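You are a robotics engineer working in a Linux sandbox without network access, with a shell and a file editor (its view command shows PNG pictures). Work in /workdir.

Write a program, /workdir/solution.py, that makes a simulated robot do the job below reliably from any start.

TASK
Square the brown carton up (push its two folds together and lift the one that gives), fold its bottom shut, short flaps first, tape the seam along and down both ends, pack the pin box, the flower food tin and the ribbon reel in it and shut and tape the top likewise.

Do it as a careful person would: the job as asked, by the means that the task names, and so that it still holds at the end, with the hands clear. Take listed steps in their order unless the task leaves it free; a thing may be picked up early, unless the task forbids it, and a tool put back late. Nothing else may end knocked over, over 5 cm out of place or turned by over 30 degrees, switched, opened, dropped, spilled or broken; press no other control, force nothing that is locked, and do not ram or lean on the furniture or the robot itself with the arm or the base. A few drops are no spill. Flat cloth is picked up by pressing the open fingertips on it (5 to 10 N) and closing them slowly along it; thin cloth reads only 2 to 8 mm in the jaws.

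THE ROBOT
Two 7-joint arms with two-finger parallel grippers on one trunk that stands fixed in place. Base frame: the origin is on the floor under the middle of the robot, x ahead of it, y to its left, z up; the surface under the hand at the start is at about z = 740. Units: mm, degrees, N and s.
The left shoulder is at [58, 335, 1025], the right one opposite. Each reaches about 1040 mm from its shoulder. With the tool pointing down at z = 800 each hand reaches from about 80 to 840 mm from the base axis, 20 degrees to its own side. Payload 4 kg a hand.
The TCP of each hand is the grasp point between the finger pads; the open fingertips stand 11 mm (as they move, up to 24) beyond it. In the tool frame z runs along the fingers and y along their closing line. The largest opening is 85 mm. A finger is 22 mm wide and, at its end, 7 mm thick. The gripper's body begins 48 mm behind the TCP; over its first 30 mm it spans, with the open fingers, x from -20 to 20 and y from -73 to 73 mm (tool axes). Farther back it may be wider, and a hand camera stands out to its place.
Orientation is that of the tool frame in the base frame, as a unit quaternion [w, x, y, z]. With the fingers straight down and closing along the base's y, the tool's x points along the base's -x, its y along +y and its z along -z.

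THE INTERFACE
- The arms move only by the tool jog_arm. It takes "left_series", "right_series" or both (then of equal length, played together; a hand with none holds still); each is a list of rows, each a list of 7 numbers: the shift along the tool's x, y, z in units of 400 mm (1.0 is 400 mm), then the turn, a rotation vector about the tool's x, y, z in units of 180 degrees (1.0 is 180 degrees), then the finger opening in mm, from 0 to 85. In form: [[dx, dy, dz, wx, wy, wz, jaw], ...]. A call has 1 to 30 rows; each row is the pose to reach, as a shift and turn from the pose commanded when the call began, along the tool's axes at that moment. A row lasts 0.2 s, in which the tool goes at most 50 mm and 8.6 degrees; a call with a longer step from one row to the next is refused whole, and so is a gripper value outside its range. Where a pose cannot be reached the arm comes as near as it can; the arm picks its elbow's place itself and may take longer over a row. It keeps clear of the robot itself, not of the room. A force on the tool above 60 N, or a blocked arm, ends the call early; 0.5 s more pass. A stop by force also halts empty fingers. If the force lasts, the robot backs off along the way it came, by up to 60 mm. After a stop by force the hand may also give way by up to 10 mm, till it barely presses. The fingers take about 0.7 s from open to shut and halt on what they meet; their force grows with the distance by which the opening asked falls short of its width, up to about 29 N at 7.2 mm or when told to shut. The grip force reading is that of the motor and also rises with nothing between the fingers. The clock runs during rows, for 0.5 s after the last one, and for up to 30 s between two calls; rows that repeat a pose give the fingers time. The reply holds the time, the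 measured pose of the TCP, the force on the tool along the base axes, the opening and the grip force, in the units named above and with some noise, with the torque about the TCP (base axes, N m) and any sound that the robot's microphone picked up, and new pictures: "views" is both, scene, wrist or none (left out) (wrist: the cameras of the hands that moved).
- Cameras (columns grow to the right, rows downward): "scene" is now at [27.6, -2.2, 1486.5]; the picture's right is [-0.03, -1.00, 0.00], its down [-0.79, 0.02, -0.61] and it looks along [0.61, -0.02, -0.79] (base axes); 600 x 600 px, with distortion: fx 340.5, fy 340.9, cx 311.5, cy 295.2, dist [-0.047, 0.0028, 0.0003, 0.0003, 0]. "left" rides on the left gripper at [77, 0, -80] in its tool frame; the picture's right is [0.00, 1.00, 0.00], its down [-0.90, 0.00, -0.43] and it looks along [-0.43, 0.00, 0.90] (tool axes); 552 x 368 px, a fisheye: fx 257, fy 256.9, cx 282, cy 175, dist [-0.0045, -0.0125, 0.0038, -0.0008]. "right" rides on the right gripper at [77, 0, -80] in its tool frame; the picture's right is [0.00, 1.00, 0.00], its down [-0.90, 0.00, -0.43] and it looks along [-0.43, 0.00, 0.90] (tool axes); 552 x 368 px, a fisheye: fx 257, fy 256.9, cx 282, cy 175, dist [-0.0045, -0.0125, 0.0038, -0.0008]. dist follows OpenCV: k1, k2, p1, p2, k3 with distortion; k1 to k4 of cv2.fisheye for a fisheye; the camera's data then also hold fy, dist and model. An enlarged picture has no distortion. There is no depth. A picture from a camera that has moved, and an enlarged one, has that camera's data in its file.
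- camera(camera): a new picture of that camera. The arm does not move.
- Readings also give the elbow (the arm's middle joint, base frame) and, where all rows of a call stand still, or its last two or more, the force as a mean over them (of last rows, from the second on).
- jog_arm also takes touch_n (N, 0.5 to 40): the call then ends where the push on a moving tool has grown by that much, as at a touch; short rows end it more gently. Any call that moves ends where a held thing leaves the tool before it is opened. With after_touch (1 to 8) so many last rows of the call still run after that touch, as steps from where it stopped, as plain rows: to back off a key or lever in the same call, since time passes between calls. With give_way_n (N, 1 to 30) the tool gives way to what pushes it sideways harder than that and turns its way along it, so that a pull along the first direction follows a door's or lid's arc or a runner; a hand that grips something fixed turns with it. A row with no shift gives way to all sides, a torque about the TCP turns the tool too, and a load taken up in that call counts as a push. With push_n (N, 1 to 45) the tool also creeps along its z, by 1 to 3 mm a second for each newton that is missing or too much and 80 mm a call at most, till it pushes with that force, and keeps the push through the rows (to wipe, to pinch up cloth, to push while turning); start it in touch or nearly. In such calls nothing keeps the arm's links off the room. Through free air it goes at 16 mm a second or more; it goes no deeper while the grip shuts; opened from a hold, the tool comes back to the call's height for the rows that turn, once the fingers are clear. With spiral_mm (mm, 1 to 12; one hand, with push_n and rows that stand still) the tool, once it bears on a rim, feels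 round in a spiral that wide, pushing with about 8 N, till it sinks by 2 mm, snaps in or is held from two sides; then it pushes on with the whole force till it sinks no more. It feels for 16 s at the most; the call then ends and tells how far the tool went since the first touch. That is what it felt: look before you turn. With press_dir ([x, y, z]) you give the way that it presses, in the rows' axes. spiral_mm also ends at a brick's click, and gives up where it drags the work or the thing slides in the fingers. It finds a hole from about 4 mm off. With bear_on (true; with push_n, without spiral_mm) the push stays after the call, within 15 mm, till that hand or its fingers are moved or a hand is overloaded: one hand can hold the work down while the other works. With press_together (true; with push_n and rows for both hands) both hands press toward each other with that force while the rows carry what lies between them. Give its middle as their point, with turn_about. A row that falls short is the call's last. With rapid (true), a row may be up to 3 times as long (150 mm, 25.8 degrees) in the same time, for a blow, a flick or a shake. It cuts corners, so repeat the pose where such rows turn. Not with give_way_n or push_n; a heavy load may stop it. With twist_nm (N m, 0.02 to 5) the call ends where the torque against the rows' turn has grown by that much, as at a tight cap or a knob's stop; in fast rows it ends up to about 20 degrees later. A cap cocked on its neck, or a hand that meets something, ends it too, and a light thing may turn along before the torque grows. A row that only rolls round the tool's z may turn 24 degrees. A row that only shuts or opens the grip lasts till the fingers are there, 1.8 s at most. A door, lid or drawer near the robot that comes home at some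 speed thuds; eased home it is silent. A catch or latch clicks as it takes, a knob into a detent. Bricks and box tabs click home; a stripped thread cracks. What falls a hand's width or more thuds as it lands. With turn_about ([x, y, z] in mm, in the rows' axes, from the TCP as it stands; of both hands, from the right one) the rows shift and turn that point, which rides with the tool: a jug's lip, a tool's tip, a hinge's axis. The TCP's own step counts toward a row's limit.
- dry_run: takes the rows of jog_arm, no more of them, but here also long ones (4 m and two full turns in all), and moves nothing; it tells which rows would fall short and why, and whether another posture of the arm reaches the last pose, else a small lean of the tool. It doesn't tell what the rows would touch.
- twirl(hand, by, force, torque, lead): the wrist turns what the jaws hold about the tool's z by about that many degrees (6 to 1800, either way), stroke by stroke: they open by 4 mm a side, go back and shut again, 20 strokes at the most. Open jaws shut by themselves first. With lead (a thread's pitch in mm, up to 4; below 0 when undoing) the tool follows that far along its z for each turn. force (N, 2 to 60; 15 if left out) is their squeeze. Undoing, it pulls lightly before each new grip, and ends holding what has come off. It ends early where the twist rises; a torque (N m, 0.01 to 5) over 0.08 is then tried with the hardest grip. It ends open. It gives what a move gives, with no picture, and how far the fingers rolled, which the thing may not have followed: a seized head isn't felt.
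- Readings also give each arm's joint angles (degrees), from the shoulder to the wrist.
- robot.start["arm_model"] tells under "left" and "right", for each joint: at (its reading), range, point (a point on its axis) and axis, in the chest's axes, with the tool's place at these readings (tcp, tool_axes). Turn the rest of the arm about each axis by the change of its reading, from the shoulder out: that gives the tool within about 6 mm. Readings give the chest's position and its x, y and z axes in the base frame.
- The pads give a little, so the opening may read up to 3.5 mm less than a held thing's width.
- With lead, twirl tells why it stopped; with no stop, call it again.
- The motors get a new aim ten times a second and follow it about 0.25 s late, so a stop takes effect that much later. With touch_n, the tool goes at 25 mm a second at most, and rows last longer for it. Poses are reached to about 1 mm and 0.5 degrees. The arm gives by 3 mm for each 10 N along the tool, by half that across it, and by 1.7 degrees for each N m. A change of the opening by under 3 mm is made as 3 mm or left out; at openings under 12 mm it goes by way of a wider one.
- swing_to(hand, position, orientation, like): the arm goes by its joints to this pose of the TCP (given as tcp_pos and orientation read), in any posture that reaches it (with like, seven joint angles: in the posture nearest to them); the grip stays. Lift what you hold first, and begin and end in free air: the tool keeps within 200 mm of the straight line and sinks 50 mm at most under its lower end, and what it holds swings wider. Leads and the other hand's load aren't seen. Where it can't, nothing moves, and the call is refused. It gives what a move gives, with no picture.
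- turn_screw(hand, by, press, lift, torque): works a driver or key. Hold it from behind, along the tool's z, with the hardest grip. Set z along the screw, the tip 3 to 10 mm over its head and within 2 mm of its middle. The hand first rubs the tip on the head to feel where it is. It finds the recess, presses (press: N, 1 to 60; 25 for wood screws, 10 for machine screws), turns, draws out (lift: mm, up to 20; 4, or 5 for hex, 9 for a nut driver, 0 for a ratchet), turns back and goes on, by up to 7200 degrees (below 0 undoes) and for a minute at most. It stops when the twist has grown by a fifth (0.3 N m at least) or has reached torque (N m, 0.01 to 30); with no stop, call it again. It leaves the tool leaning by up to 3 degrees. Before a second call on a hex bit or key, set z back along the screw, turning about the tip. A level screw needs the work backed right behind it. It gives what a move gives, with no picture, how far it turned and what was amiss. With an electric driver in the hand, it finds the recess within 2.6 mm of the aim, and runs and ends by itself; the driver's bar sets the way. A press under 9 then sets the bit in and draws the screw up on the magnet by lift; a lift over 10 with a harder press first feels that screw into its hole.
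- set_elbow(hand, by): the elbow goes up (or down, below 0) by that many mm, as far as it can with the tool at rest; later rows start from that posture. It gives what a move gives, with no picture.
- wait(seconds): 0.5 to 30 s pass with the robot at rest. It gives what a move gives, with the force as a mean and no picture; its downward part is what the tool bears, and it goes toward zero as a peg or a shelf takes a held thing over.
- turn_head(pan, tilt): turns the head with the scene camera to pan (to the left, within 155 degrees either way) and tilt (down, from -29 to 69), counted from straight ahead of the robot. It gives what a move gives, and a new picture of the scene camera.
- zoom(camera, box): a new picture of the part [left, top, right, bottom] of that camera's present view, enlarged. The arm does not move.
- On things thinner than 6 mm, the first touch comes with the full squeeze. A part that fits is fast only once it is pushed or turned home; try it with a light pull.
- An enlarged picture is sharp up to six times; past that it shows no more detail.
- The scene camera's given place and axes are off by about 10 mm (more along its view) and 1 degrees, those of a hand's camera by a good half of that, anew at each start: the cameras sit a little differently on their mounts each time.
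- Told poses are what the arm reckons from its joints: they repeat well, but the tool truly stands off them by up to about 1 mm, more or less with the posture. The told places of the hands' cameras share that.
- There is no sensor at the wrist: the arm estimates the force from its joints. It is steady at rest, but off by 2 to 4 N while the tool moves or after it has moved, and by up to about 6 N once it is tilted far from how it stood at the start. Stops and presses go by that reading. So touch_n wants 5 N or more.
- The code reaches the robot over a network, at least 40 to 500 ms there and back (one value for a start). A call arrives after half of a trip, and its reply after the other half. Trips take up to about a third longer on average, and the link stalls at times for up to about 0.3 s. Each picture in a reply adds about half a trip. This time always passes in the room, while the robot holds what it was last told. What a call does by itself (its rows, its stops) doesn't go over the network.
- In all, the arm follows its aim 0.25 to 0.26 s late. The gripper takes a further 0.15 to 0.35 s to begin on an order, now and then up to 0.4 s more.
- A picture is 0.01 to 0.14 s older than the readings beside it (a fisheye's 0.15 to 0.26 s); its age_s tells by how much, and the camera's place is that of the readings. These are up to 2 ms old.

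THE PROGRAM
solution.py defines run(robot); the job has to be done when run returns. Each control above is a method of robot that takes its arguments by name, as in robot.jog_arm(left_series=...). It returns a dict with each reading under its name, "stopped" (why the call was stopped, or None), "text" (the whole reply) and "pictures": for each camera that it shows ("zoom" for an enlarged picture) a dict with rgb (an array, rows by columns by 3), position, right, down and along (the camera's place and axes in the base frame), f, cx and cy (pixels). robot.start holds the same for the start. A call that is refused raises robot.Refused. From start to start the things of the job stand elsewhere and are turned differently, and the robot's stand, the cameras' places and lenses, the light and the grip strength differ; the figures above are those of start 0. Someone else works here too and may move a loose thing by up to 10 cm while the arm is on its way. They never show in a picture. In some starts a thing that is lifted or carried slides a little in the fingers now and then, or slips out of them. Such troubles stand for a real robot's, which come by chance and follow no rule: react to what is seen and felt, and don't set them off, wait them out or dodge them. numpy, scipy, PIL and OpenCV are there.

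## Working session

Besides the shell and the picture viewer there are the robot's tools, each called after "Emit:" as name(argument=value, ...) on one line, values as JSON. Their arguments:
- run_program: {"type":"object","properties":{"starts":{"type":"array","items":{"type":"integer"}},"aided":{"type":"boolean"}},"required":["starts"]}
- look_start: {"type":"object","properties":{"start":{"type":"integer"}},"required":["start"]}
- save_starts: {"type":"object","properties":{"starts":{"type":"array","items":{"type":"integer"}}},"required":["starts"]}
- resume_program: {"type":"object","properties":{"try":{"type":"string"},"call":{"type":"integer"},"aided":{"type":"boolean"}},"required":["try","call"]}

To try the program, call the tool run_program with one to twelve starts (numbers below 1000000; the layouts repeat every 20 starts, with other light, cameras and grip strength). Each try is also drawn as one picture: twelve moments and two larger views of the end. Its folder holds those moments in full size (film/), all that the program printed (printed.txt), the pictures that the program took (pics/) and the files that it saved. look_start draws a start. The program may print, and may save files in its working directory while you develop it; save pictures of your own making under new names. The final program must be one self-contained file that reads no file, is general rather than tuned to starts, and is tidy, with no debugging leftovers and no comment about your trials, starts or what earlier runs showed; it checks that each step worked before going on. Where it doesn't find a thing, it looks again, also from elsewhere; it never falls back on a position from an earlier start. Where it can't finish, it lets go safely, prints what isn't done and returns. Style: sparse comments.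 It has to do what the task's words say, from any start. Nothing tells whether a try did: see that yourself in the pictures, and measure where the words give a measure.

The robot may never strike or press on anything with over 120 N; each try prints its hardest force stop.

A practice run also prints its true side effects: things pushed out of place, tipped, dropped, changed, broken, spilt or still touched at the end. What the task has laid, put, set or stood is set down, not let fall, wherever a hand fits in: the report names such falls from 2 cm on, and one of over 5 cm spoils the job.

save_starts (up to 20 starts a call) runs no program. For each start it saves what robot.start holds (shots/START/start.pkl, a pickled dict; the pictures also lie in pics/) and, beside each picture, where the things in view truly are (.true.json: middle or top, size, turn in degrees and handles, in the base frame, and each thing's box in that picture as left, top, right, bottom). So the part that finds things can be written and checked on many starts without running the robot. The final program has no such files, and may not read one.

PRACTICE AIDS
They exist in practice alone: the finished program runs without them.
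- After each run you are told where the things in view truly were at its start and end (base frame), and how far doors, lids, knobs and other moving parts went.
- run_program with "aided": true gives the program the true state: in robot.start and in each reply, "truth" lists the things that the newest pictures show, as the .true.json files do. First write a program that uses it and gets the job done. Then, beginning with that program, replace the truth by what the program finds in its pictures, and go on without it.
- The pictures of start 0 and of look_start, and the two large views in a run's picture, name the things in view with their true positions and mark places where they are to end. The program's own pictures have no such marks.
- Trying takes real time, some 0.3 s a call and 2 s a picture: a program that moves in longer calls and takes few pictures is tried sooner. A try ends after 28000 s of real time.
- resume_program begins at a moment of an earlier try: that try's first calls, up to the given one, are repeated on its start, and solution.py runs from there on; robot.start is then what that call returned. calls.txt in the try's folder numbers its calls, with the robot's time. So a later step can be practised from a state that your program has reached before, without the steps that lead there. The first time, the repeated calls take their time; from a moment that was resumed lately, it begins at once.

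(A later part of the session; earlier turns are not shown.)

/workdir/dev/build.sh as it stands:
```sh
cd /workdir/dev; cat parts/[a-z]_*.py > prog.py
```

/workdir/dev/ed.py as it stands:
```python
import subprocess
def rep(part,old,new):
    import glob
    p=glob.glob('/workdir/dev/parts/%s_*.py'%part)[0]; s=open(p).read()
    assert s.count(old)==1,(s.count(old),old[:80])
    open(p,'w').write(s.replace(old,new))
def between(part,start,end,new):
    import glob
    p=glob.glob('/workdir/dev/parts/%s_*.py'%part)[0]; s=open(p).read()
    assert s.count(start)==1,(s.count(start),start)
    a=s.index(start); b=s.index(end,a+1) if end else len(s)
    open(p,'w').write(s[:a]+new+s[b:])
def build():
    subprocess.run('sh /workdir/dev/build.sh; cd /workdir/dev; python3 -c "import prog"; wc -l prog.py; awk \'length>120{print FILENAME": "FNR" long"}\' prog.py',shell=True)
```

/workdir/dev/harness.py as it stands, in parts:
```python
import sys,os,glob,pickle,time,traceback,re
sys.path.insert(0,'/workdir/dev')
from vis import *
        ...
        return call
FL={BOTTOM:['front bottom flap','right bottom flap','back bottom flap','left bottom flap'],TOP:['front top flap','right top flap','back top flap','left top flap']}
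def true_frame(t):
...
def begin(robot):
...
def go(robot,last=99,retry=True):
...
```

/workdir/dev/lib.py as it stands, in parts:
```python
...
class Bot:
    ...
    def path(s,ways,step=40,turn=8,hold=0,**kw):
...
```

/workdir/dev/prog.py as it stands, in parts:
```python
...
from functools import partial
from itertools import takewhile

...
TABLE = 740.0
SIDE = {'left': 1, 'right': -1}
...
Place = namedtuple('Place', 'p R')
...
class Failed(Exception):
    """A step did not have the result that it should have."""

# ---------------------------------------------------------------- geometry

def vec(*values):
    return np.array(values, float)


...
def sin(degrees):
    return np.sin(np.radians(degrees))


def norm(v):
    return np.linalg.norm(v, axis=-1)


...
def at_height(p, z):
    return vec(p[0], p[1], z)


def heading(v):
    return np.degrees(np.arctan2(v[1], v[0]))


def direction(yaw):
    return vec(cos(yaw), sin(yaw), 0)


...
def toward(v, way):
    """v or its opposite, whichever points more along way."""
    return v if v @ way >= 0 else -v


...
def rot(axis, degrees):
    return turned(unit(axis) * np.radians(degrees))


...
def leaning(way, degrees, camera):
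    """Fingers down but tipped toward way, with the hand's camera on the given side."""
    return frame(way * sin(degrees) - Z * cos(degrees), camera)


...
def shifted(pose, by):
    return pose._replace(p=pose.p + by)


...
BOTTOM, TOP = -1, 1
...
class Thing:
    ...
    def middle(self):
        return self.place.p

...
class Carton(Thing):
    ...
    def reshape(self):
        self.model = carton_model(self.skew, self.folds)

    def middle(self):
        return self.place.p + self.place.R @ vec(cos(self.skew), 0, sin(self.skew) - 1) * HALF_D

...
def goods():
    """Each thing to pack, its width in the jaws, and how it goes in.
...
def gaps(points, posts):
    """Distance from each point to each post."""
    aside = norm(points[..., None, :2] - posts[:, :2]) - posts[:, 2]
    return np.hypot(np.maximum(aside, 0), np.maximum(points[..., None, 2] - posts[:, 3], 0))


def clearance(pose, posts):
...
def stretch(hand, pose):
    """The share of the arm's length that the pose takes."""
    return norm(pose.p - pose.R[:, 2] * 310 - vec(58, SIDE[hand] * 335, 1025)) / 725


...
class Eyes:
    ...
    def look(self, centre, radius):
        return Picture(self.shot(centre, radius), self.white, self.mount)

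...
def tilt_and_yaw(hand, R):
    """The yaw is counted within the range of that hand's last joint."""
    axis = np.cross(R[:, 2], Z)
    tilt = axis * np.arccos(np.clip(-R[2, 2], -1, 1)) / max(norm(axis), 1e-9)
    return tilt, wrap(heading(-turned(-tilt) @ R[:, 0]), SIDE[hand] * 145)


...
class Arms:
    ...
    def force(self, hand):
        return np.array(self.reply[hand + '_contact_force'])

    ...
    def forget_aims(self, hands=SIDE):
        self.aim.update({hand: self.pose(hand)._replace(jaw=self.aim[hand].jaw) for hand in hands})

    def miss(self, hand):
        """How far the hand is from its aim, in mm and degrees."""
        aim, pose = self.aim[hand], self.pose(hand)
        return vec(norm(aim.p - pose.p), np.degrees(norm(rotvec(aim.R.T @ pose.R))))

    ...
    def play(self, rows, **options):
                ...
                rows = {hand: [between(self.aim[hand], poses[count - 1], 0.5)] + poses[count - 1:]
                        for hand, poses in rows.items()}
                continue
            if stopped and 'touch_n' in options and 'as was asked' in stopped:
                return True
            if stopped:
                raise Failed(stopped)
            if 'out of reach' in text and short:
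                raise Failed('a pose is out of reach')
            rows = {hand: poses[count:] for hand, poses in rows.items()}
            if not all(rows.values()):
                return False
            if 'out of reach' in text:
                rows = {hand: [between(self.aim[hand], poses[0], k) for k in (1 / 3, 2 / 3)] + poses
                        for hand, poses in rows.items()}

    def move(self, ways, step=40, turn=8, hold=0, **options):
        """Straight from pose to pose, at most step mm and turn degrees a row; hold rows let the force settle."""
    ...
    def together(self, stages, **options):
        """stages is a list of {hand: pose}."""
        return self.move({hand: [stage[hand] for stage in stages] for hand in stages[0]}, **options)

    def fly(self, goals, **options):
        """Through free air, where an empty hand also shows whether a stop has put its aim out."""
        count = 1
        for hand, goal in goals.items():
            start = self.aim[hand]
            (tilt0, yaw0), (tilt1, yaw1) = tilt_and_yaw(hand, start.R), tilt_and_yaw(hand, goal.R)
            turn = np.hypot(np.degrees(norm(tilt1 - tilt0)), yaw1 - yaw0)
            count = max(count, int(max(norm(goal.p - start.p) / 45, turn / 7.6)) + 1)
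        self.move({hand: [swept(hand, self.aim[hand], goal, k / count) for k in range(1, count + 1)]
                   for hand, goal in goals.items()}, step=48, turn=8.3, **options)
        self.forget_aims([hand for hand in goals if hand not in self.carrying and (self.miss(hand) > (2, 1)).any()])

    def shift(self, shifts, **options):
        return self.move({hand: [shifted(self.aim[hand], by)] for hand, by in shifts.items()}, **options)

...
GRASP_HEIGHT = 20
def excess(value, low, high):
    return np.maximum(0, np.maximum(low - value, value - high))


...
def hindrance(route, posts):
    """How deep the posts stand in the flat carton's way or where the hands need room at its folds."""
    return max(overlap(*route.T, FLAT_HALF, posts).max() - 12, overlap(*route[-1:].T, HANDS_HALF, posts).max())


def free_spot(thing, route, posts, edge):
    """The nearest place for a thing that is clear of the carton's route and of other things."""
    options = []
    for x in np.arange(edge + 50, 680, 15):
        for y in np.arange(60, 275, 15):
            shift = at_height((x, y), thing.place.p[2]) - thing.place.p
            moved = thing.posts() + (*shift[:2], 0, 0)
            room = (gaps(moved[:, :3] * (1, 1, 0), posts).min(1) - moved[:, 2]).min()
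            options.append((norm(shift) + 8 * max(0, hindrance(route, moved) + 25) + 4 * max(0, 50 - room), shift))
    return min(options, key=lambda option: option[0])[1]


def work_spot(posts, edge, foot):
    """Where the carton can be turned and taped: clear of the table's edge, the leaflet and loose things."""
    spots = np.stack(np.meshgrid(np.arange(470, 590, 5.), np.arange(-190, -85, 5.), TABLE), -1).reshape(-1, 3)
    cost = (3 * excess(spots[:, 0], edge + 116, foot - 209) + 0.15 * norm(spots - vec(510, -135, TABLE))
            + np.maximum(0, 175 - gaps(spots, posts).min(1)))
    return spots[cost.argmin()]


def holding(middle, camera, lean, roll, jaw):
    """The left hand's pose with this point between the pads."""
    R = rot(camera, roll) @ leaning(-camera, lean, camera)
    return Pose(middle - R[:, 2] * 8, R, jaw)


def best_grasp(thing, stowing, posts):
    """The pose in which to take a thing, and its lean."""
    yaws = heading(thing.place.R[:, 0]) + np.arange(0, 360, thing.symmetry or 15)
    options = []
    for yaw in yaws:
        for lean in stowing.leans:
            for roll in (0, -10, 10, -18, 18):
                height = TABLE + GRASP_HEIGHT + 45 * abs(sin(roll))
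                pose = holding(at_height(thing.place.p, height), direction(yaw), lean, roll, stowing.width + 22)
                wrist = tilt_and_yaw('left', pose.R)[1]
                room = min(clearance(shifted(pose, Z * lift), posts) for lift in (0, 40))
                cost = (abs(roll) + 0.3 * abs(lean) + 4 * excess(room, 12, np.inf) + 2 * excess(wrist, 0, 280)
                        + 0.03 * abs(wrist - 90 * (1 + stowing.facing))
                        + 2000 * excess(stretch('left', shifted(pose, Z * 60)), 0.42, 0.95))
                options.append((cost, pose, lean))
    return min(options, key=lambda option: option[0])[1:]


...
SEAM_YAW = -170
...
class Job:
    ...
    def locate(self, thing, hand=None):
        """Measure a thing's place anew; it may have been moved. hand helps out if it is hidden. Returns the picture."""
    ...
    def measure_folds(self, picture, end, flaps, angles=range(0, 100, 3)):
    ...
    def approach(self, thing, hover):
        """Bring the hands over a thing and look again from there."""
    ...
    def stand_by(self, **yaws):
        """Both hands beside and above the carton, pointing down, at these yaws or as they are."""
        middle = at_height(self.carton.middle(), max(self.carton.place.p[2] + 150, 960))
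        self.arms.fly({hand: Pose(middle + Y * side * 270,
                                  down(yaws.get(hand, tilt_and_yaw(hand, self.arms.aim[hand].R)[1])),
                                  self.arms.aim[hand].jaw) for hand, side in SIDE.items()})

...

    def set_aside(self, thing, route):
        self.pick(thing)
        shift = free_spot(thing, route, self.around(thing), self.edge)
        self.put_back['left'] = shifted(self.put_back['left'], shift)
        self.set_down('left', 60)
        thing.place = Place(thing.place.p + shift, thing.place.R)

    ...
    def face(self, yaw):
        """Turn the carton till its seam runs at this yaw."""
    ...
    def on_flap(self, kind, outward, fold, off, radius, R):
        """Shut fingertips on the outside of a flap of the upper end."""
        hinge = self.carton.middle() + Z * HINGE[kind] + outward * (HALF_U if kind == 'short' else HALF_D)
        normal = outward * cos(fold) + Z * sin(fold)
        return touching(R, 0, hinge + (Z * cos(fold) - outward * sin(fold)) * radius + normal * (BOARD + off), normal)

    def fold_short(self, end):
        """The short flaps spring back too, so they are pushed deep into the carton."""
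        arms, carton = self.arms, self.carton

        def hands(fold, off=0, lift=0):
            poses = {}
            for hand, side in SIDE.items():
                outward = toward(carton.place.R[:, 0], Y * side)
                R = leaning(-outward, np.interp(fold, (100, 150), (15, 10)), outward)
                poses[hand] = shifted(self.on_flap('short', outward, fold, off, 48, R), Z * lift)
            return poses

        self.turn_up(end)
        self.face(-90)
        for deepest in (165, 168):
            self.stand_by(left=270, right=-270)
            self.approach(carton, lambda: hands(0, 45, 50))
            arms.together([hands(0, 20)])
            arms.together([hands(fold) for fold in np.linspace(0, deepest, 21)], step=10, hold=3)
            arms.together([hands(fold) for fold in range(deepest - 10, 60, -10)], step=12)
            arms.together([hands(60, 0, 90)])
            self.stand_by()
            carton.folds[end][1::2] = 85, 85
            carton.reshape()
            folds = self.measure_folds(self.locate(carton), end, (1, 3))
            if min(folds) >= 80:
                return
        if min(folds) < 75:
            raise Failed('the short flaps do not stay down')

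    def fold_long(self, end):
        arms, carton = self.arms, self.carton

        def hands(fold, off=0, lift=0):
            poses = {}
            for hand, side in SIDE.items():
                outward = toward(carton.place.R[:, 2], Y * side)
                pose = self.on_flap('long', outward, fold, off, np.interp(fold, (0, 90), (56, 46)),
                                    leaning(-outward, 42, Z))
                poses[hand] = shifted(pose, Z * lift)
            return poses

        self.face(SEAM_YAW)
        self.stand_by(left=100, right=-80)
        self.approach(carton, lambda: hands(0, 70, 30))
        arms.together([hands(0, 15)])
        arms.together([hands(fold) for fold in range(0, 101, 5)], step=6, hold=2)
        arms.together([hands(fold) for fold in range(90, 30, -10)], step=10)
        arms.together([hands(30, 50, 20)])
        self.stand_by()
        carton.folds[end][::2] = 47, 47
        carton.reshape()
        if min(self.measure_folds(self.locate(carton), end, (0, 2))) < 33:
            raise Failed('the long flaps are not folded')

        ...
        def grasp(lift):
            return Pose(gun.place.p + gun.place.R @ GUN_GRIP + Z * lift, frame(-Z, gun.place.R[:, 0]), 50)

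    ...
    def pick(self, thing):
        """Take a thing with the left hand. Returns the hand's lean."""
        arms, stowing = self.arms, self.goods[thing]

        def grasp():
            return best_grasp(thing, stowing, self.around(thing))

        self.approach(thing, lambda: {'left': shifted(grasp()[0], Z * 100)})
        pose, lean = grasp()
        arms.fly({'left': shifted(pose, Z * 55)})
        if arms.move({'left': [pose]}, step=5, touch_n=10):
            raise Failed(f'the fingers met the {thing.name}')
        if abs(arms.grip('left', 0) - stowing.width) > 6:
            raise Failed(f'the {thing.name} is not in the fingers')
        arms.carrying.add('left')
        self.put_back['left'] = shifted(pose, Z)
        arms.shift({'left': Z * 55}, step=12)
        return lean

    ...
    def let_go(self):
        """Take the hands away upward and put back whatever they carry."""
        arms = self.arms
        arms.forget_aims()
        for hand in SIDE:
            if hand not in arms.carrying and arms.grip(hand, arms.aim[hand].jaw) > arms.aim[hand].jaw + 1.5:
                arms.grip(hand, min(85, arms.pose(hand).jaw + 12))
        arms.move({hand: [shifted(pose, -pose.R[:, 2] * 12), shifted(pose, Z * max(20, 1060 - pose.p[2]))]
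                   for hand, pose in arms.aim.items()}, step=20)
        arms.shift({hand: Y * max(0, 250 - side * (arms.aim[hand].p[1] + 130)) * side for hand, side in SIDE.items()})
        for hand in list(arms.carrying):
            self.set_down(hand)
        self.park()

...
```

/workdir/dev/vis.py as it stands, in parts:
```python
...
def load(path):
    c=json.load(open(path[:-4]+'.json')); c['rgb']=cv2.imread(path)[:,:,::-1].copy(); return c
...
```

```bash
cd /workdir/runs; for s in 2 3 6 8 10 11; do echo "--- $s"; grep -E "folds \[|^== (4|5|11|12) |resync|!!" 048_start$s/log.txt | cut -c1-150 | tr '\n' ';' | sed 's/  */ /g; s/real=[0-9]*//g' | cut -c1-1500; echo; done; grep -A1 "folds \[" 048_start11/log.txt | grep z | cut -c1-200
```

```text
--- 2
== 4 fold the short bottom flaps t=137.7 ; folds [84, 87];== 5 fold the long bottom flaps t=161.0 ; folds [48, 45]; resync right [8. 1.4 0.2] [8.1 0.7] ['tape', 'lay_tape', 'tape_near_end']; resync right [ 1.2 -1.1 3. ] [3.4 0.8] ['tape', 'stand_by', 'fly']; folds [90, 90]; resync left [-0.3 -0.9 1.9] [2.1 0.4] ['pack', 'park', 'fly'];== 11 fold the short top flaps t=558.4 ; folds [81, 81];== 12 fold the long top flaps t=602.0 ; folds [45, 45]; resync right [14.5 3.7 -0. ] [15. 0.7] ['tape', 'lay_tape', 'tape_near_end']; resync right [ 1.2 -1.3 3.3] [3.7 1. ] ['tape', 'stand_by', 'fly']; folds [90, 90];

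--- 3
== 4 fold the short bottom flaps t=144.2 ; folds [87, 81];== 5 fold the long bottom flaps t=166.6 ; folds [45, 45]; resync right [ 7.4 1.3 -0. ] [7.5 0.3] ['tape', 'lay_tape', 'tape_near_end']; resync right [ 2.2 -0.3 1.3] [2.5 0.5] ['tape', 'stand_by', 'fly']; folds [90, 90]; resync left [-0.1 -2.1 0.3] [2.1 0.3] ['pack', 'park', 'fly']; resync left [-0.2 1.9 1. ] [2.1 0.4] ['pick', 'approach', 'fly']; resync left [ 0.1 -2. -0.8] [2.2 0.4] ['pack', 'stand_by', 'fly'];== 11 fold the short top flaps t=528.8 ; folds [81, 81];== 12 fold the long top flaps t=570.3 ; folds [45, 45]; resync left [1.1 2. 1.6] [2.7 0.5] ['tape', 'right_gun', 'fly']; resync right [ 9.2 2.6 -0.3] [9.6 0.8] ['tape', 'lay_tape', 'tape_near_end']; resync right [-0.4 -1.8 3.2] [3.7 0.8] ['tape', 'stand_by', 'fly']; folds [90, 90];

--- 6
== 4 fold the short bottom flaps t=139.6 ; folds [84, 84];== 5 fold the long bottom flaps t=162.0 ; folds [45, 45]; resync right [ 9.5 1.7 -0.3] [9.7 0.7] ['tape', 'lay_tape', 'tape_near_end']; folds [90, 90]; !! [408.6] ('the pin box is not in the fingers',) @ attempt:1519 > pack:1448 > pick:1412; !! [414.8] ('a pose is out of reach',) @ attempt:1516 > let_go:1484 > move:609 > play:592; !! [417.3] ('a pose is out of reach',) @ attempt:1516 > let_go:1484 > move:609 > play:592; !! [448.8] ('the pin box is not in the fingers',) @ attempt:1519 > pack:1448 > pick:1412; resync left [ -0.8 -0.9 -12. ] [12.1 0.7] ['let_go', 'park', 'fly'];

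--- 8
== 4 fold the short bottom flaps t=138.2 ; folds [87, 84];== 5 fold the long bottom flaps t=164.4 ; folds [48, 45]; resync left [ 0.5 -1.5 -2.5] [3. 0.4] ['lay_tape', 'hold_lid', 'fly']; resync right [10. 3. 0.9] [10.5 0.7] ['tape', 'lay_tape', 'tape_near_end']; folds [90, 90];== 11 fold the short top flaps t=569.3 ; folds [81, 81];== 12 fold the long top flaps t=614.3 ; folds [45, 45]; resync right [11.3 2.5 -0.3] [11.5 1.1] ['tape', 'lay_tape', 'tape_near_end']; folds [90, 90];

--- 10
== 4 fold the short bottom flaps t=150.1 ; folds [84, 90];== 5 fold the long bottom flaps t=173.7 ; folds [48, 45]; resync right [10.6 1.8 0.3] [10.8 1. ] ['tape', 'lay_tape', 'tape_near_end']; resync right [ 0.7 -0.2 4.6] [4.7 1.2] ['tape', 'stand_by', 'fly']; folds [90, 90]; resync left [-2.3 -0.5 1.4] [2.7 0.3] ['pack', 'park', 'fly']; resync left [ 1.9 -0.1 0.9] [2.1 0.2] ['pack', 'pick', 'fly']; !! [527.0] ('it slipped out of the fingers',) @ attempt:1519 > pack:1457 > carry:1424 > fly:623 > move:609 > play:583; resync left [-2.1 0. -0.2] [2.1 0.4] ['let_go', 'park', 'fly']; resync left [ 2.6 0.8 -0.2] [2.7 0.5] ['attempt', 'take_stock', 'fly'];== 11 fold the short top flaps t=587.8 ; folds [84, 81];== 12 fold the long top flaps t=630.8 ; !! [669.7] ('stopped in row 16 (left hand): the force on the tool passed its limit at 64 N (the readings are from after the stop); the commanded po; resync left [ 2.2 -2.7 -1.6] [3.8 0.4] ['let_go', 'park', 'fly']; resync right [-0.8 2.1 -1.8] [2.9 0.4] ['let_go', 'park', 'fly']; !! [695.5] ('stopped in row 15 (left hand): the force on the tool passed its limit at 61 N (the readings are from after the stop); the commanded po; resync left [ 1. -2.6 -0.9] [2.9 0.2] ['let_go', 'park', 'fly']; resync right [-0.2 1.8 -1.1] [2.1 0.2] ['let_go', 'park',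 'fly']; resync left [ 0.1 -0.5 -2. ] [2.1 0.6] ['fold_long', 'stand_by', 'fly']; !! [719.8] ('stopped in row 16 (left hand): the force on the tool passed its limit at 64 N (the readings are fro

--- 11
== 4 fold the short bottom flaps t=142.2 ; folds [87, 84];== 5 fold the long bottom flaps t=165.0 ; folds [45, 45]; resync right [ 7.2 1.5 -0.3] [7.4 1.1] ['tape', 'lay_tape', 'tape_near_end']; folds [90, 90]; resync left [ 0.6 -1.8 -0.8] [2. 0.3] ['pack', 'stand_by', 'fly'];== 11 fold the short top flaps t=534.2 ; resync left [0.2 2.1 0.4] [2.2 0.5] ['fold_short', 'approach', 'fly']; folds [84, 81];== 12 fold the long top flaps t=573.6 ; !! [608.1] ('stopped in row 15 (left hand): the force on the tool passed its limit at 64 N (the readings are from after the stop); the commanded po; resync left [ 0.6 -2.7 -1.9] [3.4 0.4] ['let_go', 'park', 'fly']; resync right [ 1.2 1.8 -1.7] [2.8 0.3] ['let_go', 'park', 'fly']; !! [629.9] ('stopped in row 14 (left hand): the force on the tool passed its limit at 63 N (the readings are from after the stop); the commanded po; resync left [ 0.7 -2.4 -1.7] [3. 0.3] ['let_go', 'park', 'fly']; resync right [ 0.3 0.8 -2.4] [2.5 0.3] ['let_go', 'park', 'fly']; resync left [-1.3 -0.5 -1.7] [2.2 0.7] ['fold_long', 'stand_by', 'fly']; !! [651.9] ('stopped in row 15 (left hand): the force on the tool passed its limit at 66 N (the readings are from after the stop); the commanded po; resync left [ 0.9 -3.1 -0.1] [3.2 0.3] ['let_go', 'park', 'fly']; resync right [-0.5 2.1 -0.9] [2.3 0.3] ['let_go', 'park', 'fly']; resync left [-1.9 -0.5 -0.7] [2. 0.6] ['fold_long', 'approach', 'fly']; !! [676.2] ('stopped in row 15 (left hand): the force on the tool pass

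  [165] z19 1.33 carton [ 509.6 -128.8  861.5] yaw -90.5 skew 90 ERR [0.8 1.2 0.5] [-0.  -0.  -1.1] true skew 88 folds 0/88/0/80 0/0/?/0 
  [212] z23 1.28 carton [ 512.2 -134.   861.5] yaw 7.2 skew 88 ERR [ 0.6 -0.   0.5] [ 0.  -0.  -0.3] true skew 88 folds 45/88/45/87 0/0/0/? 
  [353] z27 1.12 carton [ 512.7 -132.7  861.5] yaw 7.9 skew 88 ERR [0.3 0.3 0.5] [ 0.  -0.   0.5] true skew 89 folds 90/90/90/90 0/?/0/0 
  [574] z44 1.36 carton [ 510.3 -139.4  792.8] yaw 89.3 skew 88 ERR [0.5 0.7 0.8] [-0.  -0.  -0.7] true skew 88 folds 90/?/90/89 0/82/0/80 
```

```bash
cd /workdir/runs; sed -n '/== 8/,$p' 048_start6/log.txt | cut -c1-260 | head -50; awk -F'[][]' '$2>352' 048_start6/moves.txt | sed -E 's/attempt:[0-9]+>//' | cut -c1-200 | sed -n '1,200p' | grep -A12 -m1 "approach.*| l[0-9]* \[6"; grep -n "^[0-9]* $(ls 048_start11 | grep step_11 | sed 's/step_11_//; s/.pkl//') s" 048_start11/calls.txt
```

```text
== 8 pack the pin box  t=392.2 real=658
  [401] z32 1.60 pin box [654.1 213.5 754. ] yaw 95.3 ERR [ 0.1 -0.5  0. ] 0.3 
   !! [408.6] ('the pin box is not in the fingers',) @ attempt:1519 > pack:1448 > pick:1412
Trying to pack the pin box: the pin box is not in the fingers
   ![415] let_go:1484 left hand out of reach, approached as far as the arm can: row 14 (row 14: joint 6 at its end (1 is at the shoulder); short by 11.0 mm and 0.0 degrees)
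   !! [414.8] ('a pose is out of reach',) @ attempt:1516 > let_go:1484 > move:609 > play:592
Trying to pack the pin box: a pose is out of reach
   ![417] let_go:1484 left hand out of reach, approached as far as the arm can: row 1 (row 1: joint 6 at its end (1 is at the shoulder); short by 8.0 mm and 0.0 degrees)
   !! [417.3] ('a pose is out of reach',) @ attempt:1516 > let_go:1484 > move:609 > play:592
Trying to pack the pin box: a pose is out of reach
   ![420] let_go:1484 left hand out of reach, approached as far as the arm can: row 1 (row 1: joint 6 at its end (1 is at the shoulder); short by 9.0 mm and 0.0 degrees)
  [424] z34 1.12 carton [ 511.8 -134.2  792.8] yaw 179.3 skew 90 ERR [-1.9  1.   0.8] [-0.  -0.  -0.1] folds 90/?/?/? 0/0/0/0 
  [433] z36 1.22 tape gun [ 569.2 -404.2  769. ] yaw 0.2 ERR [0.2 0.8 0. ] 0.2 
  [433] z37 1.31 pin box [625.5 209.2 754. ] yaw 98.6 ERR [-0.5  0.2  0. ] -0.4 
  [433] z38 1.63 ribbon reel [570.3 234.9 755. ] yaw 0.0 ERR [ 1.3 -0.1  0. ] 0.0 
  [433] z39 1.61 flower food tin [454.5 216.1 760. ] yaw 0.0 ERR [-0.5  0.1  0. ] 0.0 
  [441] z40 1.30 pin box [625.5 209.2 754. ] yaw 98.6 ERR [-0.5  0.2  0. ] -0.4 
   !! [448.8] ('the pin box is not in the fingers',) @ attempt:1519 > pack:1448 > pick:1412
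Trying to pack the pin box: the pin box is not in the fingers
Not done: step 8 pack the pin box
   resync left [ -0.8  -0.9 -12. ] [12.1  0.7] ['let_go', 'park', 'fly']
[400.8] approach:869>fly:623 | l14 [657 217 882] F[-0.2 -0.2 -2.2] M[-43 -4 -6] w72.3 q[-16 71 -60 41 27 93 -117]
[402.6] pick:1408>fly:623 | l2 [657 217 837] F[0.5 -0.8 -2.4] M[-36 24 -2] w72.3 q[-16 73 -58 44 28 88 -116]
[405.4] pack:1448>pick:1409 | l11 [657 217 782] F[-0.2 -0.1 -1. ] M[-31 -4 5] w72.3 q[-17 77 -57 46 30 83 -116]
[407.5] pick:1411>grip:631 | l1 [659 216 792] F[0.5 1.1 2.3] M[-44 15 -2] w0.0 q[-17 77 -57 45 29 84 -115] !! stopped in row 1 (left hand): the held thing left the tool; the commanded pose is now the 
[408.6] pick:1411>grip:631 | l2 [659 216 792] F[1.6 1.7 15.4] M[-41 27 -4] w0.0 q[-17 77 -57 46 29 83 -115]
[409.4] let_go:1482>grip:631 | l1 [659 216 792] F[1.6 1.7 15.5] M[-42 27 -6] w0.0 q[-17 77 -57 46 29 83 -115]
[410.2] let_go:1482>grip:631 | (l F[1.6 1.7 15.5]) | r1 [430 -460 1060] F[1.1 1. -0.1] M[-20 18 0] w60.3 q[-67 26 -72 89 24 82 -6]
[414.8] let_go:1484 | l14 [656 214 1034] F[0.2 0.2 -0.6] M[-16 8 -13] w0.0 q[-4 63 -34 13 3 117 -113] | r14 [430 -460 1079] F[0.5 0. -0.6] M[-11 0 -7] w60.3 q[-67 25 -72 86 24 86 -5] !! left hand out 
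[415.6] let_go:1482>grip:631 | l1 [656 214 1034] F[0.3 0.1 -0.7] M[-16 10 -14] w0.0 q[-4 63 -34 13 3 117 -113]
[416.4] let_go:1482>grip:631 | r1 [430 -460 1079] F[0.5 -0.1 -0.8] M[-10 -1 -7] w60.3 q[-67 25 -72 86 24 86 -5]
[417.3] let_go:1484 | l2 [657 216 1038] F[-1. -1.2 -2.7] M[-20 -4 -4] w0.0 q[-4 64 -34 11 3 118 -113] | r2 [430 -460 1092] F[0.9 -1. -0.7] M[6 17 -9] w60.3 q[-67 24 -72 84 23 88 -4] !! left hand out o
[418.1] let_go:1482>grip:631 | l1 [657 216 1037] F[-1.1 -1.1 -2.7] M[-19 -5 -4] w0.0 q[-4 64 -34 11 3 118 -113]
[418.9] let_go:1482>grip:631 | r1 [429 -460 1091] F[0.9 -1.1 -0.8] M[6 18 -9] w60.3 q[-67 24 -72 84 23 88 -4]
233:233 534.2 s jog_arm
```

```bash
cat > /workdir/solution.py <<'EOF'
import sys; sys.path.insert(0,'/workdir/dev')
from harness import *
def run(robot):
    job,px,first=begin(robot); arms,carton=job.arms,job.carton
    def hands(fold, off=0, lift=0):
        poses = {}
        for hand, side in SIDE.items():
            outward = toward(carton.place.R[:, 0], Y * side)
            R = leaning(-outward, np.interp(fold, (100, 150), (15, 10)), outward)
            poses[hand] = shifted(job.on_flap('short', outward, fold, off, 48, R), Z * lift)
        return poses
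    def rep(tag):
        job.eyes.look(carton.middle(),200); t=px.truth
        print(tag,'t %.0f'%px.t,[t[k]['now'] if k in t else None for k in ('right top flap','left top flap')],arms.force('left'),arms.force('right'))
    job.face(-90); job.stand_by(left=270,right=-270); job.approach(carton,lambda: hands(0,45,50))
    arms.together([hands(0,20)]); a=0
    for deepest,wait in ((165,0),(165,0),(165,4),(165,15),(168,15)):
        arms.together([hands(f) for f in np.linspace(a,deepest,21)],step=10,hold=3); rep(' deep')
        if wait: px.wait(seconds=wait); rep(' deep')
        arms.together([hands(f) for f in range(deepest-10,59,-10)],step=12); a=60
        rep('rest %d'%wait); px.wait(seconds=5); rep('  later')
    px.wait(seconds=25); rep('  later')
EOF
```

```text
(no output)
```

Emit:
resume_program(try="048_start11", call=233, aided=true)

```text
start 11: the program ran to its end; ended at 695 s after 54 calls; force stops 0; side effects: none; picture: runs/049_start11/film.png
truly, at the start (base frame, mm): brown carton middle [549.0, -88.0, 742.0], turned -72.0 degrees; pin box middle [716.0, 137.0, 754.0], turned 4.0 degrees; brown carton inside top [506.0, -102.0, 813.0], turned -72.0 degrees; flower food tin middle [725.0, 14.0, 760.0], turned -149.0 degrees; ribbon reel middle [479.0, 129.0, 755.0], turned -138.0 degrees; brown carton back bottom flap middle [509.0, -248.0, 751.0], turned to 0.0 degrees (shut 90.0, open 0.0); brown carton back wall middle [591.0, -222.0, 751.0], turned to 178.0 degrees (shut 90.0, open 0.0); brown carton front bottom flap middle [466.0, -115.0, 742.0], turned to 0.0 degrees (shut 90.0, open 0.0); brown carton left bottom flap middle [461.0, -85.0, 748.0], turned to 0.0 degrees (shut 90.0, open 0.0); brown carton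 back top flap middle [673.0, -196.0, 751.0], turned to 0.0 degrees (shut 90.0, open 0.0); brown carton left wall middle [539.0, -60.0, 748.0], turned to 2.0 degrees (shut 90.0, open 0.0); red tape gun middle [602.0, -517.0, 769.0], turned 29.0 degrees; brown carton front top flap middle [631.0, -62.0, 742.0], turned to 0.0 degrees (shut 90.0, open 0.0); brown carton left top flap middle [618.0, -35.0, 748.0], turned to 0.0 degrees (shut 90.0, open 0.0)
truly, at the end (base frame, mm): brown carton middle [437.0, -138.0, 792.0], turned 90.0 degrees; pin box middle [510.0, -78.0, 761.0], turned 90.0 degrees; brown carton inside top [509.0, -138.0, 748.0], turned 90.0 degrees; flower food tin middle [509.0, -147.0, 765.0], turned 134.0 degrees; ribbon reel middle [509.0, -207.0, 762.0], turned 132.0 degrees; brown carton left top flap middle [509.0, -203.0, 838.0], turned to 91.2 degrees (shut 90.0, open 0.0); brown carton right top flap middle [510.0, -71.0, 837.0], turned to 93.5 degrees (shut 90.0, open 0.0); brown carton front top flap middle [438.0, -138.0, 879.0], turned to 0.1 degrees (shut 90.0, open 0.0); brown carton back top flap middle [581.0, -136.0, 879.0], turned to 0.4 degrees (shut 90.0, open 0.0); brown carton right wall middle [510.0, -35.0, 792.0], turned to 88.9 degrees (shut 90.0, open 0.0); brown carton left wall middle [509.0, -239.0, 792.0], turned to 88.9 degrees (shut 90.0, open 0.0); brown carton back wall middle [581.0, -136.0, 792.0], turned to 91.1 degrees (shut 90.0, open 0.0); brown carton right bottom flap middle [510.0, -71.0, 745.0], turned to 89.7 degrees (shut 90.0, open 0.0); brown carton left bottom flap middle [509.0, -203.0, 745.0], turned to 89.7 degrees (shut 90.0, open 0.0); brown carton front bottom flap middle [473.0, -138.0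, 742.0], turned to 90.0 degrees (shut 90.0, open 0.0); brown carton back bottom flap middle [545.0, -136.0, 742.0], turned to 90.0 degrees (shut 90.0, open 0.0)
truly, parts that move: brown carton back bottom flap turns from 90 (shut) to 0 (open) degrees: 0 at the start, 0 to 90.4 on the way, 90 at the end; brown carton back wall turns from 90 (shut) to 0 (open) degrees: 178 at the start, 45 to 178 on the way, 91.1 at the end; brown carton front bottom flap turns from 90 (shut) to 0 (open) degrees: 0 at the start, -0.1 to 90.4 on the way, 90 at the end; brown carton left bottom flap turns from 90 (shut) to 0 (open) degrees: 0 at the start, 0 to 152 on the way, 89.7 at the end; brown carton back top flap turns from 90 (shut) to 0 (open) degrees: 0 at the start, -0.6 to 0.6 on the way, 0.4 at the end; brown carton left wall turns from 90 (shut) to 0 (open) degrees: 2 at the start, 2 to 135 on the way, 88.9 at the end; brown carton front top flap turns from 90 (shut) to 0 (open) degrees: 0 at the start, 0 to 1.7 on the way, 0.1 at the end; brown carton left top flap turns from 90 (shut) to 0 (open) degrees: 0 at the start, 0 to 150.2 on the way, 91.2 at the end
state /workdir/runs/048_start11/step_11_534.2.pkl
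  [538] z01 0.96 carton [ 511.6 -134.5  792.8] yaw 178.9 skew 90 ERR [-0.7  0.7  0.8] [ 0. -0.  0.] true skew 89 folds 90/89/90/89 0/0/0/0 
  [554] z02 1.22 carton [ 509.7 -136.7  792.8] yaw 90.5 skew 90 ERR [ 0.  -0.1  0.8] [-0.  -0.   0.5] true skew 88 folds 90/89/?/89 0/0/0/0 
  [560] z03 1.23 carton [ 509.7 -136.7  792.8] yaw 90.5 skew 90 ERR [ 0.  -0.1  0.8] [-0.  -0.   0.5] true skew 88 folds 90/89/90/89 0/0/0/0 
 deep t 568 [153.2, 149.8] [-0.3 -4.5  4.6] [-0.7 10.5  8.8]
rest 0 t 571 [82.8, 81.2] [-0.5  0.7 -0.5] [-0.8  0.6 -2.3]
  later t 577 [82.8, 81.2] [-0.5  0.7 -0.5] [-0.8  0.6 -2.3]
 deep t 582 [153.4, 150.0] [ 0.8 -6.9  6.1] [-1.8 11.1  8.4]
rest 0 t 585 [87.8, 86.2] [-1.1  1.1 -1.8] [-0.8  0.8 -1.5]
  later t 591 [87.8, 86.2] [-1.1  1.1 -1.8] [-0.8  0.8 -1.5]
 deep t 596 [153.5, 150.0] [ 0.1 -7.1  3.9] [ 0.1 10.7  9.4]
 deep t 601 [153.7, 150.1] [ 0.1 -7.1  3.9] [ 0.1 10.7  9.4]
rest 4 t 604 [92.7, 90.5] [-0.3 -0.3 -0.2] [ 0.5  0.3 -3.1]
  later t 609 [92.7, 90.5] [-0.3 -0.3 -0.2] [ 0.5  0.3 -3.1]
 deep t 615 [153.6, 150.1] [ 0.  -7.4  5.5] [-2.1 10.6 10.2]
 deep t 631 [153.7, 150.1] [ 0.  -7.4  5.5] [-2.1 10.6 10.2]
rest 15 t 633 [93.4, 91.1] [-1.2 -0.7 -0.5] [-0.5  0.9 -2.6]
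  later t 639 [93.4, 91.1] [-1.2 -0.7 -0.5] [-0.5  0.9 -2.6]
 deep t 644 [153.8, 150.2] [ -0.7 -11.    6.7] [-2.3 12.8 12.7]
 deep t 660 [154.0, 150.2] [ -0.7 -11.    6.7] [-2.3 12.8 12.7]
rest 15 t 663 [93.5, 91.2] [ 0.1  1.7 -0.9] [ 0.1  0.6 -0.2]
  later t 669 [93.5, 91.2] [ 0.1  1.7 -0.9] [ 0.1  0.6 -0.2]
  later t 694 [93.5, 91.2] [ 0.1  1.7 -0.9] [ 0.1  0.6 -0.2]
```

```bash
cd /workdir/dev; python3 - <<'EOF'
from ed import *
rep('f','''        """The short flaps spring back too, so they are pushed deep into the carton."""''','''        """The short flaps spring back too, so they are pushed deep into the carton and held there."""''')
rep('f','for deepest in (165, 168):','for deepest in (156, 166):')
rep('f','np.linspace(0, deepest, 21)], step=10, hold=3)','np.linspace(0, deepest, 21)], step=10, hold=40)')
between('f','''            folds = self.measure_folds(self.locate(carton), end, (1, 3))''','''    def fold_long''','''            if min(self.measure_folds(self.locate(carton), end, (1, 3))) >= 84:
                return
        raise Failed('the short flaps do not stay down')

''')
rep('f','''        self.face(SEAM_YAW)
        self.stand_by(left=100''','''        if min(carton.folds[end][1::2]) < 84:
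            self.fold_short(end)
        self.face(SEAM_YAW)
        self.stand_by(left=100''')
rep('f','''        arms.together([hands(fold) for fold in range(0, 101, 5)], step=6, hold=2)
''','''        if arms.together([hands(fold) for fold in range(0, 51, 5)], step=6, touch_n=20):
            arms.together([hands(10, 10), hands(10, 50, 20)], step=10)
            carton.folds[end][1::2] = 78, 78
            raise Failed('the long flaps jam on the short ones')
        arms.together([hands(fold) for fold in range(55, 101, 5)], step=6, hold=2)
''')
rep('d','''        self.forget_aims([hand for hand in goals if hand not in self.carrying and (self.miss(hand) > (2, 1)).any()])
''','''        if astray := [hand for hand in goals if hand not in self.carrying and (self.miss(hand) > (2, 1)).any()]:
            self.move({hand: [self.aim[hand]] for hand in astray}, hold=2)
            self.forget_aims(astray)
''')
rep('a','''

# ---------------------------------------------------------------- geometry''','''

class OutOfReach(Failed):
    pass


# ---------------------------------------------------------------- geometry''')
rep('d',"raise Failed('a pose is out of reach')","raise OutOfReach('a pose is out of reach')")
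between('f','''        arms.move({hand: [shifted(pose, -pose.R[:, 2] * 12)''','''        for hand in list(arms.carrying)''','''        with suppress(OutOfReach):
            arms.move({hand: [shifted(pose, -pose.R[:, 2] * 12), shifted(pose, Z * max(20, 1060 - pose.p[2]))]
                       for hand, pose in arms.aim.items()}, step=20)
        with suppress(OutOfReach):
            arms.shift({hand: Y * side * max(0, 250 - side * (arms.aim[hand].p[1] + 130))
                        for hand, side in SIDE.items()})
''')
build()
EOF
cat > /tmp/g.py <<'EOF'
import sys; sys.path.insert(0,'/workdir/dev')
from vis import *
def layout(s):
    t=json.load(open(glob.glob('/workdir/shots/%d/**/*scene*.true.json'%s,recursive=True)[0])); t=t['things'] if isinstance(t,dict) else t
    G=goods()
    for th in G:
        x=[x for x in t if x['name'].endswith(th.name)][0]; th.place=Place(vec(*x['centre']),rot(Z,x['yaw']))
    return G
if __name__=='__main__':
  for s in range(20):
    G=layout(s); c=Carton(); c.skew=90; c.squared=True; c.folds[BOTTOM]=[90]*4; c.reshape(); c.place=Place(vec(510,-135,792.8),rot(X,90))
    o=[]
    for th in G:
        posts=np.vstack([c.posts()]+[k.posts() for k in G if k is not th and not k.packed])
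        pose,lean=best_grasp(th,G[th],posts)[:2]; th.packed=True
        roll=np.degrees(np.arcsin(pose.R[2,1]))
        o.append('%s yaw %4d lean %3d roll %3.0f jaw %d room %3d str %.2f'%(th.name[:3],tilt_and_yaw('left',pose.R)[1],lean,roll,pose.jaw,min(clearance(shifted(pose,Z*l),posts) for l in (0,40)),stretch('left',shifted(pose,Z*60))))
    print('%2d'%s,' | '.join(o))
EOF
python3 /tmp/g.py; grep -h "pick:1409\|pick:1411\|held" /workdir/runs/048_start3/moves.txt /workdir/runs/048_start3/log.txt | grep -v "left the tool" | cut -c1-160
```

```text
1559 prog.py
 0 pin yaw  184 lean  15 roll   0 jaw 72 room  55 str 0.64 | rib yaw   14 lean  22 roll   0 jaw 76 room  81 str 0.61 | flo yaw  180 lean -12 roll   0 jaw 74 room  78 str 0.86
 1 pin yaw  205 lean  15 roll  -0 jaw 72 room  27 str 0.90 | rib yaw   12 lean  22 roll   0 jaw 76 room  81 str 0.58 | flo yaw  177 lean -12 roll   0 jaw 74 room  36 str 0.82
 2 pin yaw  136 lean  15 roll -10 jaw 72 room  73 str 0.94 | rib yaw   10 lean  22 roll   0 jaw 76 room  46 str 0.46 | flo yaw  174 lean -12 roll   0 jaw 74 room  89 str 0.61
 3 pin yaw  272 lean  15 roll  10 jaw 72 room  76 str 0.91 | rib yaw    2 lean  22 roll  -0 jaw 76 room 106 str 0.46 | flo yaw  181 lean -12 roll  -0 jaw 74 room  95 str 0.70
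 4 pin yaw  245 lean  15 roll   0 jaw 72 room  55 str 0.84 | rib yaw    2 lean  22 roll   0 jaw 76 room 126 str 0.81 | flo yaw  184 lean -12 roll   0 jaw 74 room 149 str 0.55
 5 pin yaw  -32 lean  22 roll   0 jaw 72 room  26 str 0.90 | rib yaw    7 lean  22 roll   0 jaw 76 room  99 str 0.51 | flo yaw  184 lean -12 roll   0 jaw 74 room 118 str 0.72
 6 pin yaw  278 lean  22 roll -18 jaw 72 room  12 str 0.94 | rib yaw   13 lean  22 roll   0 jaw 76 room  20 str 0.59 | flo yaw  177 lean -12 roll   0 jaw 74 room 198 str 0.51
 7 pin yaw  231 lean  15 roll   0 jaw 72 room  48 str 0.86 | rib yaw    4 lean  22 roll   0 jaw 76 room  77 str 0.43 | flo yaw  187 lean -12 roll   0 jaw 74 room 113 str 0.61
 8 pin yaw  246 lean  15 roll   0 jaw 72 room  43 str 0.92 | rib yaw  264 lean  22 roll  -0 jaw 76 room  34 str 0.94 | flo yaw  186 lean -12 roll   0 jaw 74 room  88 str 0.67
 9 pin yaw  130 lean  15 roll   0 jaw 72 room  79 str 0.94 | rib yaw   43 lean  22 roll  -0 jaw 76 room  24 str 0.45 | flo yaw  173 lean -12 roll  -0 jaw 74 room 113 str 0.56
10 pin yaw  126 lean  15 roll -10 jaw 72 room  49 str 0.93 | rib yaw   19 lean  22 roll   0 jaw 76 room 103 str 0.44 | flo yaw  185 lean -12 roll   0 jaw 74 room 218 str 0.66
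11 pin yaw    4 lean  15 roll   0 jaw 72 room  28 str 0.85 | rib yaw   12 lean  22 roll   0 jaw 76 room 106 str 0.54 | flo yaw  166 lean -12 roll  -0 jaw 74 room  64 str 0.94
12 pin yaw  195 lean  15 roll  -0 jaw 72 room  21 str 0.95 | rib yaw   13 lean  22 roll   0 jaw 76 room  80 str 0.56 | flo yaw  179 lean -12 roll   0 jaw 74 room  20 str 0.79
13 pin yaw  267 lean  15 roll   0 jaw 72 room   8 str 0.48 | rib yaw    6 lean  22 roll   0 jaw 76 room  42 str 0.49 | flo yaw  181 lean -12 roll  -0 jaw 74 room  98 str 0.67
14 pin yaw  263 lean  15 roll   0 jaw 72 room  82 str 0.89 | rib yaw    2 lean  22 roll  -0 jaw 76 room  36 str 0.75 | flo yaw  175 lean -12 roll   0 jaw 74 room 126 str 0.59
15 pin yaw  129 lean  15 roll   0 jaw 72 room  37 str 0.81 | rib yaw   21 lean  22 roll  -0 jaw 76 room  16 str 0.44 | flo yaw  175 lean -12 roll   0 jaw 74 room  58 str 0.57
16 pin yaw  204 lean  15 roll   0 jaw 72 room  32 str 0.70 | rib yaw    9 lean  22 roll  -0 jaw 76 room  67 str 0.62 | flo yaw  184 lean -12 roll   0 jaw 74 room  66 str 0.69
17 pin yaw  -35 lean  22 roll   0 jaw 72 room  41 str 0.90 | rib yaw    9 lean  22 roll  -0 jaw 76 room  23 str 0.70 | flo yaw  178 lean -12 roll   0 jaw 74 room 123 str 0.62
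18 pin yaw  132 lean  15 roll   0 jaw 72 room  95 str 0.90 | rib yaw    5 lean  22 roll   0 jaw 76 room  71 str 0.52 | flo yaw  180 lean -12 roll   0 jaw 74 room 280 str 0.94
19 pin yaw  134 lean  15 roll  -0 jaw 72 room  97 str 0.75 | rib yaw    5 lean  22 roll  -0 jaw 76 room  13 str 0.80 | flo yaw  177 lean -12 roll   0 jaw 74 room 108 str 0.95
[413.8] pack:1448>pick:1409 | l11 [743 82 776] F[1.2 0.4 0.5] M[6 21 -21] w72.0 q[0 69 -41 55 35 52 -126]
[416.4] pick:1411>grip:631 | l1 [744 82 776] F[1.5 0.3 2.3] M[11 15 -26] w51.6 q[0 69 -41 55 35 51 -126]
[456.4] pack:1448>pick:1409 | l11 [421 132 768] F[0.2 -1.4 1.4] M[31 17 7] w76.0 q[-6 69 -75 130 102 78 54]
[458.3] pick:1411>grip:631 | l1 [421 132 769] F[0.2 -1.3 3.9] M[33 21 5] w53.6 q[-6 69 -75 130 102 78 54]
[499.8] pack:1448>pick:1409 | l11 [564 114 768] F[-0.9 -0.3 0.3] M[10 -4 -3] w74.4 q[2 53 -39 96 59 42 -72]
[502.4] pick:1411>grip:631 | l1 [564 114 768] F[-0.9 0.7 2.6] M[11 -5 -8] w50.8 q[2 53 -39 96 59 42 -72]
   held pin box [ 1.4 -0.9 22.5] tilt 11 yaw 1.0 w 51.2
   held ribbon reel [ 1.8 -0.4 13.8] tilt 0 yaw 136.0 w 53.6
   held flower food tin [ 1.4 -1.   8.2] tilt 0 yaw 165.0 w 50.8
```

```bash
cd /workdir/dev; python3 - <<'EOF'
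from ed import *
between('e','def best_grasp',None,'''def best_grasp(thing, stowing, posts):
    """The pose in which to take a thing, and its lean."""
    yaws = heading(thing.place.R[:, 0]) + np.arange(0, 360, thing.symmetry or 15)
    options = []
    for yaw, lean, roll, play in product(yaws, stowing.leans, (0, -10, 10), (22, 13)):
        height = TABLE + GRASP_HEIGHT + 32 * abs(sin(roll))
        pose = holding(at_height(thing.place.p, height), direction(yaw), lean, roll, stowing.width + play)
        wrist = tilt_and_yaw('left', pose.R)[1]
        room = min(clearance(shifted(pose, Z * lift), posts) for lift in (0, 40))
        cost = (1.5 * abs(roll) + 0.3 * abs(lean) - play + np.interp(room, (-50, 0, 14), (600, 28, 0))
                + 2 * excess(wrist, 0, 280) + 0.03 * abs(wrist - 90 * (1 + stowing.facing))
                + 2000 * excess(stretch('left', shifted(pose, Z * 60)), 0.42, 0.95))
        options.append((cost, pose, lean))
    return min(options, key=lambda option: option[0])[1:]


''')
rep('a','from itertools import takewhile','from itertools import product, takewhile')
between('e','def free_spot','def work_spot','''def free_spot(thing, route, posts, edge):
    """The shift to the nearest place that is clear of other things and of the flat carton's route, if it has one."""
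    options = []
    for x, y in product(np.arange(edge + 50, 680, 15), np.arange(60, 275, 15)):
        shift = at_height((x, y), thing.place.p[2]) - thing.place.p
        moved = thing.posts() + (*shift[:2], 0, 0)
        room = (gaps(moved[:, :3] * (1, 1, 0), posts).min(1) - moved[:, 2]).min()
        in_the_way = 0 if route is None else max(0, hindrance(route, moved) + 25)
        options.append((norm(shift) + 8 * in_the_way + 4 * max(0, 50 - room), shift))
    return min(options, key=lambda option: option[0])[1]


''')
rep('f','def set_aside(self, thing, route):','def set_aside(self, thing, route=None):')
rep('f','''        self.approach(thing, lambda: {'left': shifted(grasp()[0], Z * 100)})
''','''        for other in self.goods:
            if thing.symmetry and not (other.symmetry or other.packed) and clearance(grasp()[0], other.posts()) < -2:
                self.set_aside(other)
        self.approach(thing, lambda: {'left': shifted(grasp()[0], Z * 100)})
''')
build()
EOF
python3 /tmp/g.py | awk '$1==2||$1==3||$1==5||$1==6||$1==10||$1==13||$1==15||$1==17||$1==19'; grep -n "^[0-9]* 392.2 s" /workdir/runs/048_start6/calls.txt; sed -n '/def set_aside/,/def drag/p' prog.py; sed -n '/def set_down/,/staticmethod/p' prog.py
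cat > /workdir/solution.py <<'EOF'
import sys; sys.path.insert(0,'/workdir/dev')
from harness import *
def run(robot): go(robot)
EOF
```

```text
1560 prog.py
 2 pin yaw  136 lean  15 roll -10 jaw 72 room  73 str 0.94 | rib yaw   10 lean  22 roll   0 jaw 76 room  46 str 0.46 | flo yaw  174 lean -12 roll   0 jaw 74 room  89 str 0.61
 3 pin yaw  272 lean  15 roll  10 jaw 72 room  76 str 0.91 | rib yaw    2 lean  22 roll  -0 jaw 76 room 106 str 0.46 | flo yaw  181 lean -12 roll  -0 jaw 74 room  95 str 0.70
 5 pin yaw  -32 lean  22 roll   0 jaw 72 room  26 str 0.90 | rib yaw    7 lean  22 roll   0 jaw 76 room  99 str 0.51 | flo yaw  184 lean -12 roll   0 jaw 74 room 118 str 0.72
 6 pin yaw   95 lean  15 roll   0 jaw 72 room   5 str 0.89 | rib yaw   13 lean  22 roll   0 jaw 76 room  20 str 0.59 | flo yaw  177 lean -12 roll   0 jaw 74 room 198 str 0.51
10 pin yaw  126 lean  15 roll -10 jaw 72 room  49 str 0.93 | rib yaw   19 lean  22 roll   0 jaw 76 room 103 str 0.44 | flo yaw  185 lean -12 roll   0 jaw 74 room 218 str 0.66
13 pin yaw  267 lean  15 roll   0 jaw 72 room   8 str 0.48 | rib yaw    6 lean  22 roll   0 jaw 76 room  42 str 0.49 | flo yaw  181 lean -12 roll  -0 jaw 74 room  98 str 0.67
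15 pin yaw  129 lean  15 roll   0 jaw 72 room  37 str 0.81 | rib yaw   21 lean  22 roll  -0 jaw 76 room  16 str 0.44 | flo yaw  175 lean -12 roll   0 jaw 74 room  58 str 0.57
17 pin yaw  -35 lean  22 roll   0 jaw 72 room  41 str 0.90 | rib yaw    9 lean  22 roll  -0 jaw 76 room  23 str 0.70 | flo yaw  178 lean -12 roll   0 jaw 74 room 123 str 0.62
19 pin yaw  134 lean  15 roll  -0 jaw 72 room  97 str 0.75 | rib yaw    5 lean  22 roll  -0 jaw 76 room  13 str 0.80 | flo yaw  177 lean -12 roll   0 jaw 74 room 108 str 0.95
172:172 392.2 s jog_arm
    def set_aside(self, thing, route=None):
        self.pick(thing)
        shift = free_spot(thing, route, self.around(thing), self.edge)
        self.put_back['left'] = shifted(self.put_back['left'], shift)
        self.set_down('left', 60)
        thing.place = Place(thing.place.p + shift, thing.place.R)

    def drag(self, route):
    def set_down(self, hand, above=240):
        """Put what the hand took back where it lay."""
        arms, goal = self.arms, self.put_back[hand]
        arms.fly({hand: shifted(goal, Z * above)._replace(jaw=0)})
        arms.move({hand: [shifted(goal, Z * above / 2)._replace(jaw=0)]})
        arms.move({hand: [shifted(goal, Z * 10)._replace(jaw=0)]}, step=12)
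        arms.carrying.discard(hand)
        arms.move({hand: [goal._replace(jaw=0)]}, step=5, hold=1)
        arms.grip(hand, goal.jaw)
        del self.put_back[hand]
        arms.shift({hand: Z * 130})

    @staticmethod
```

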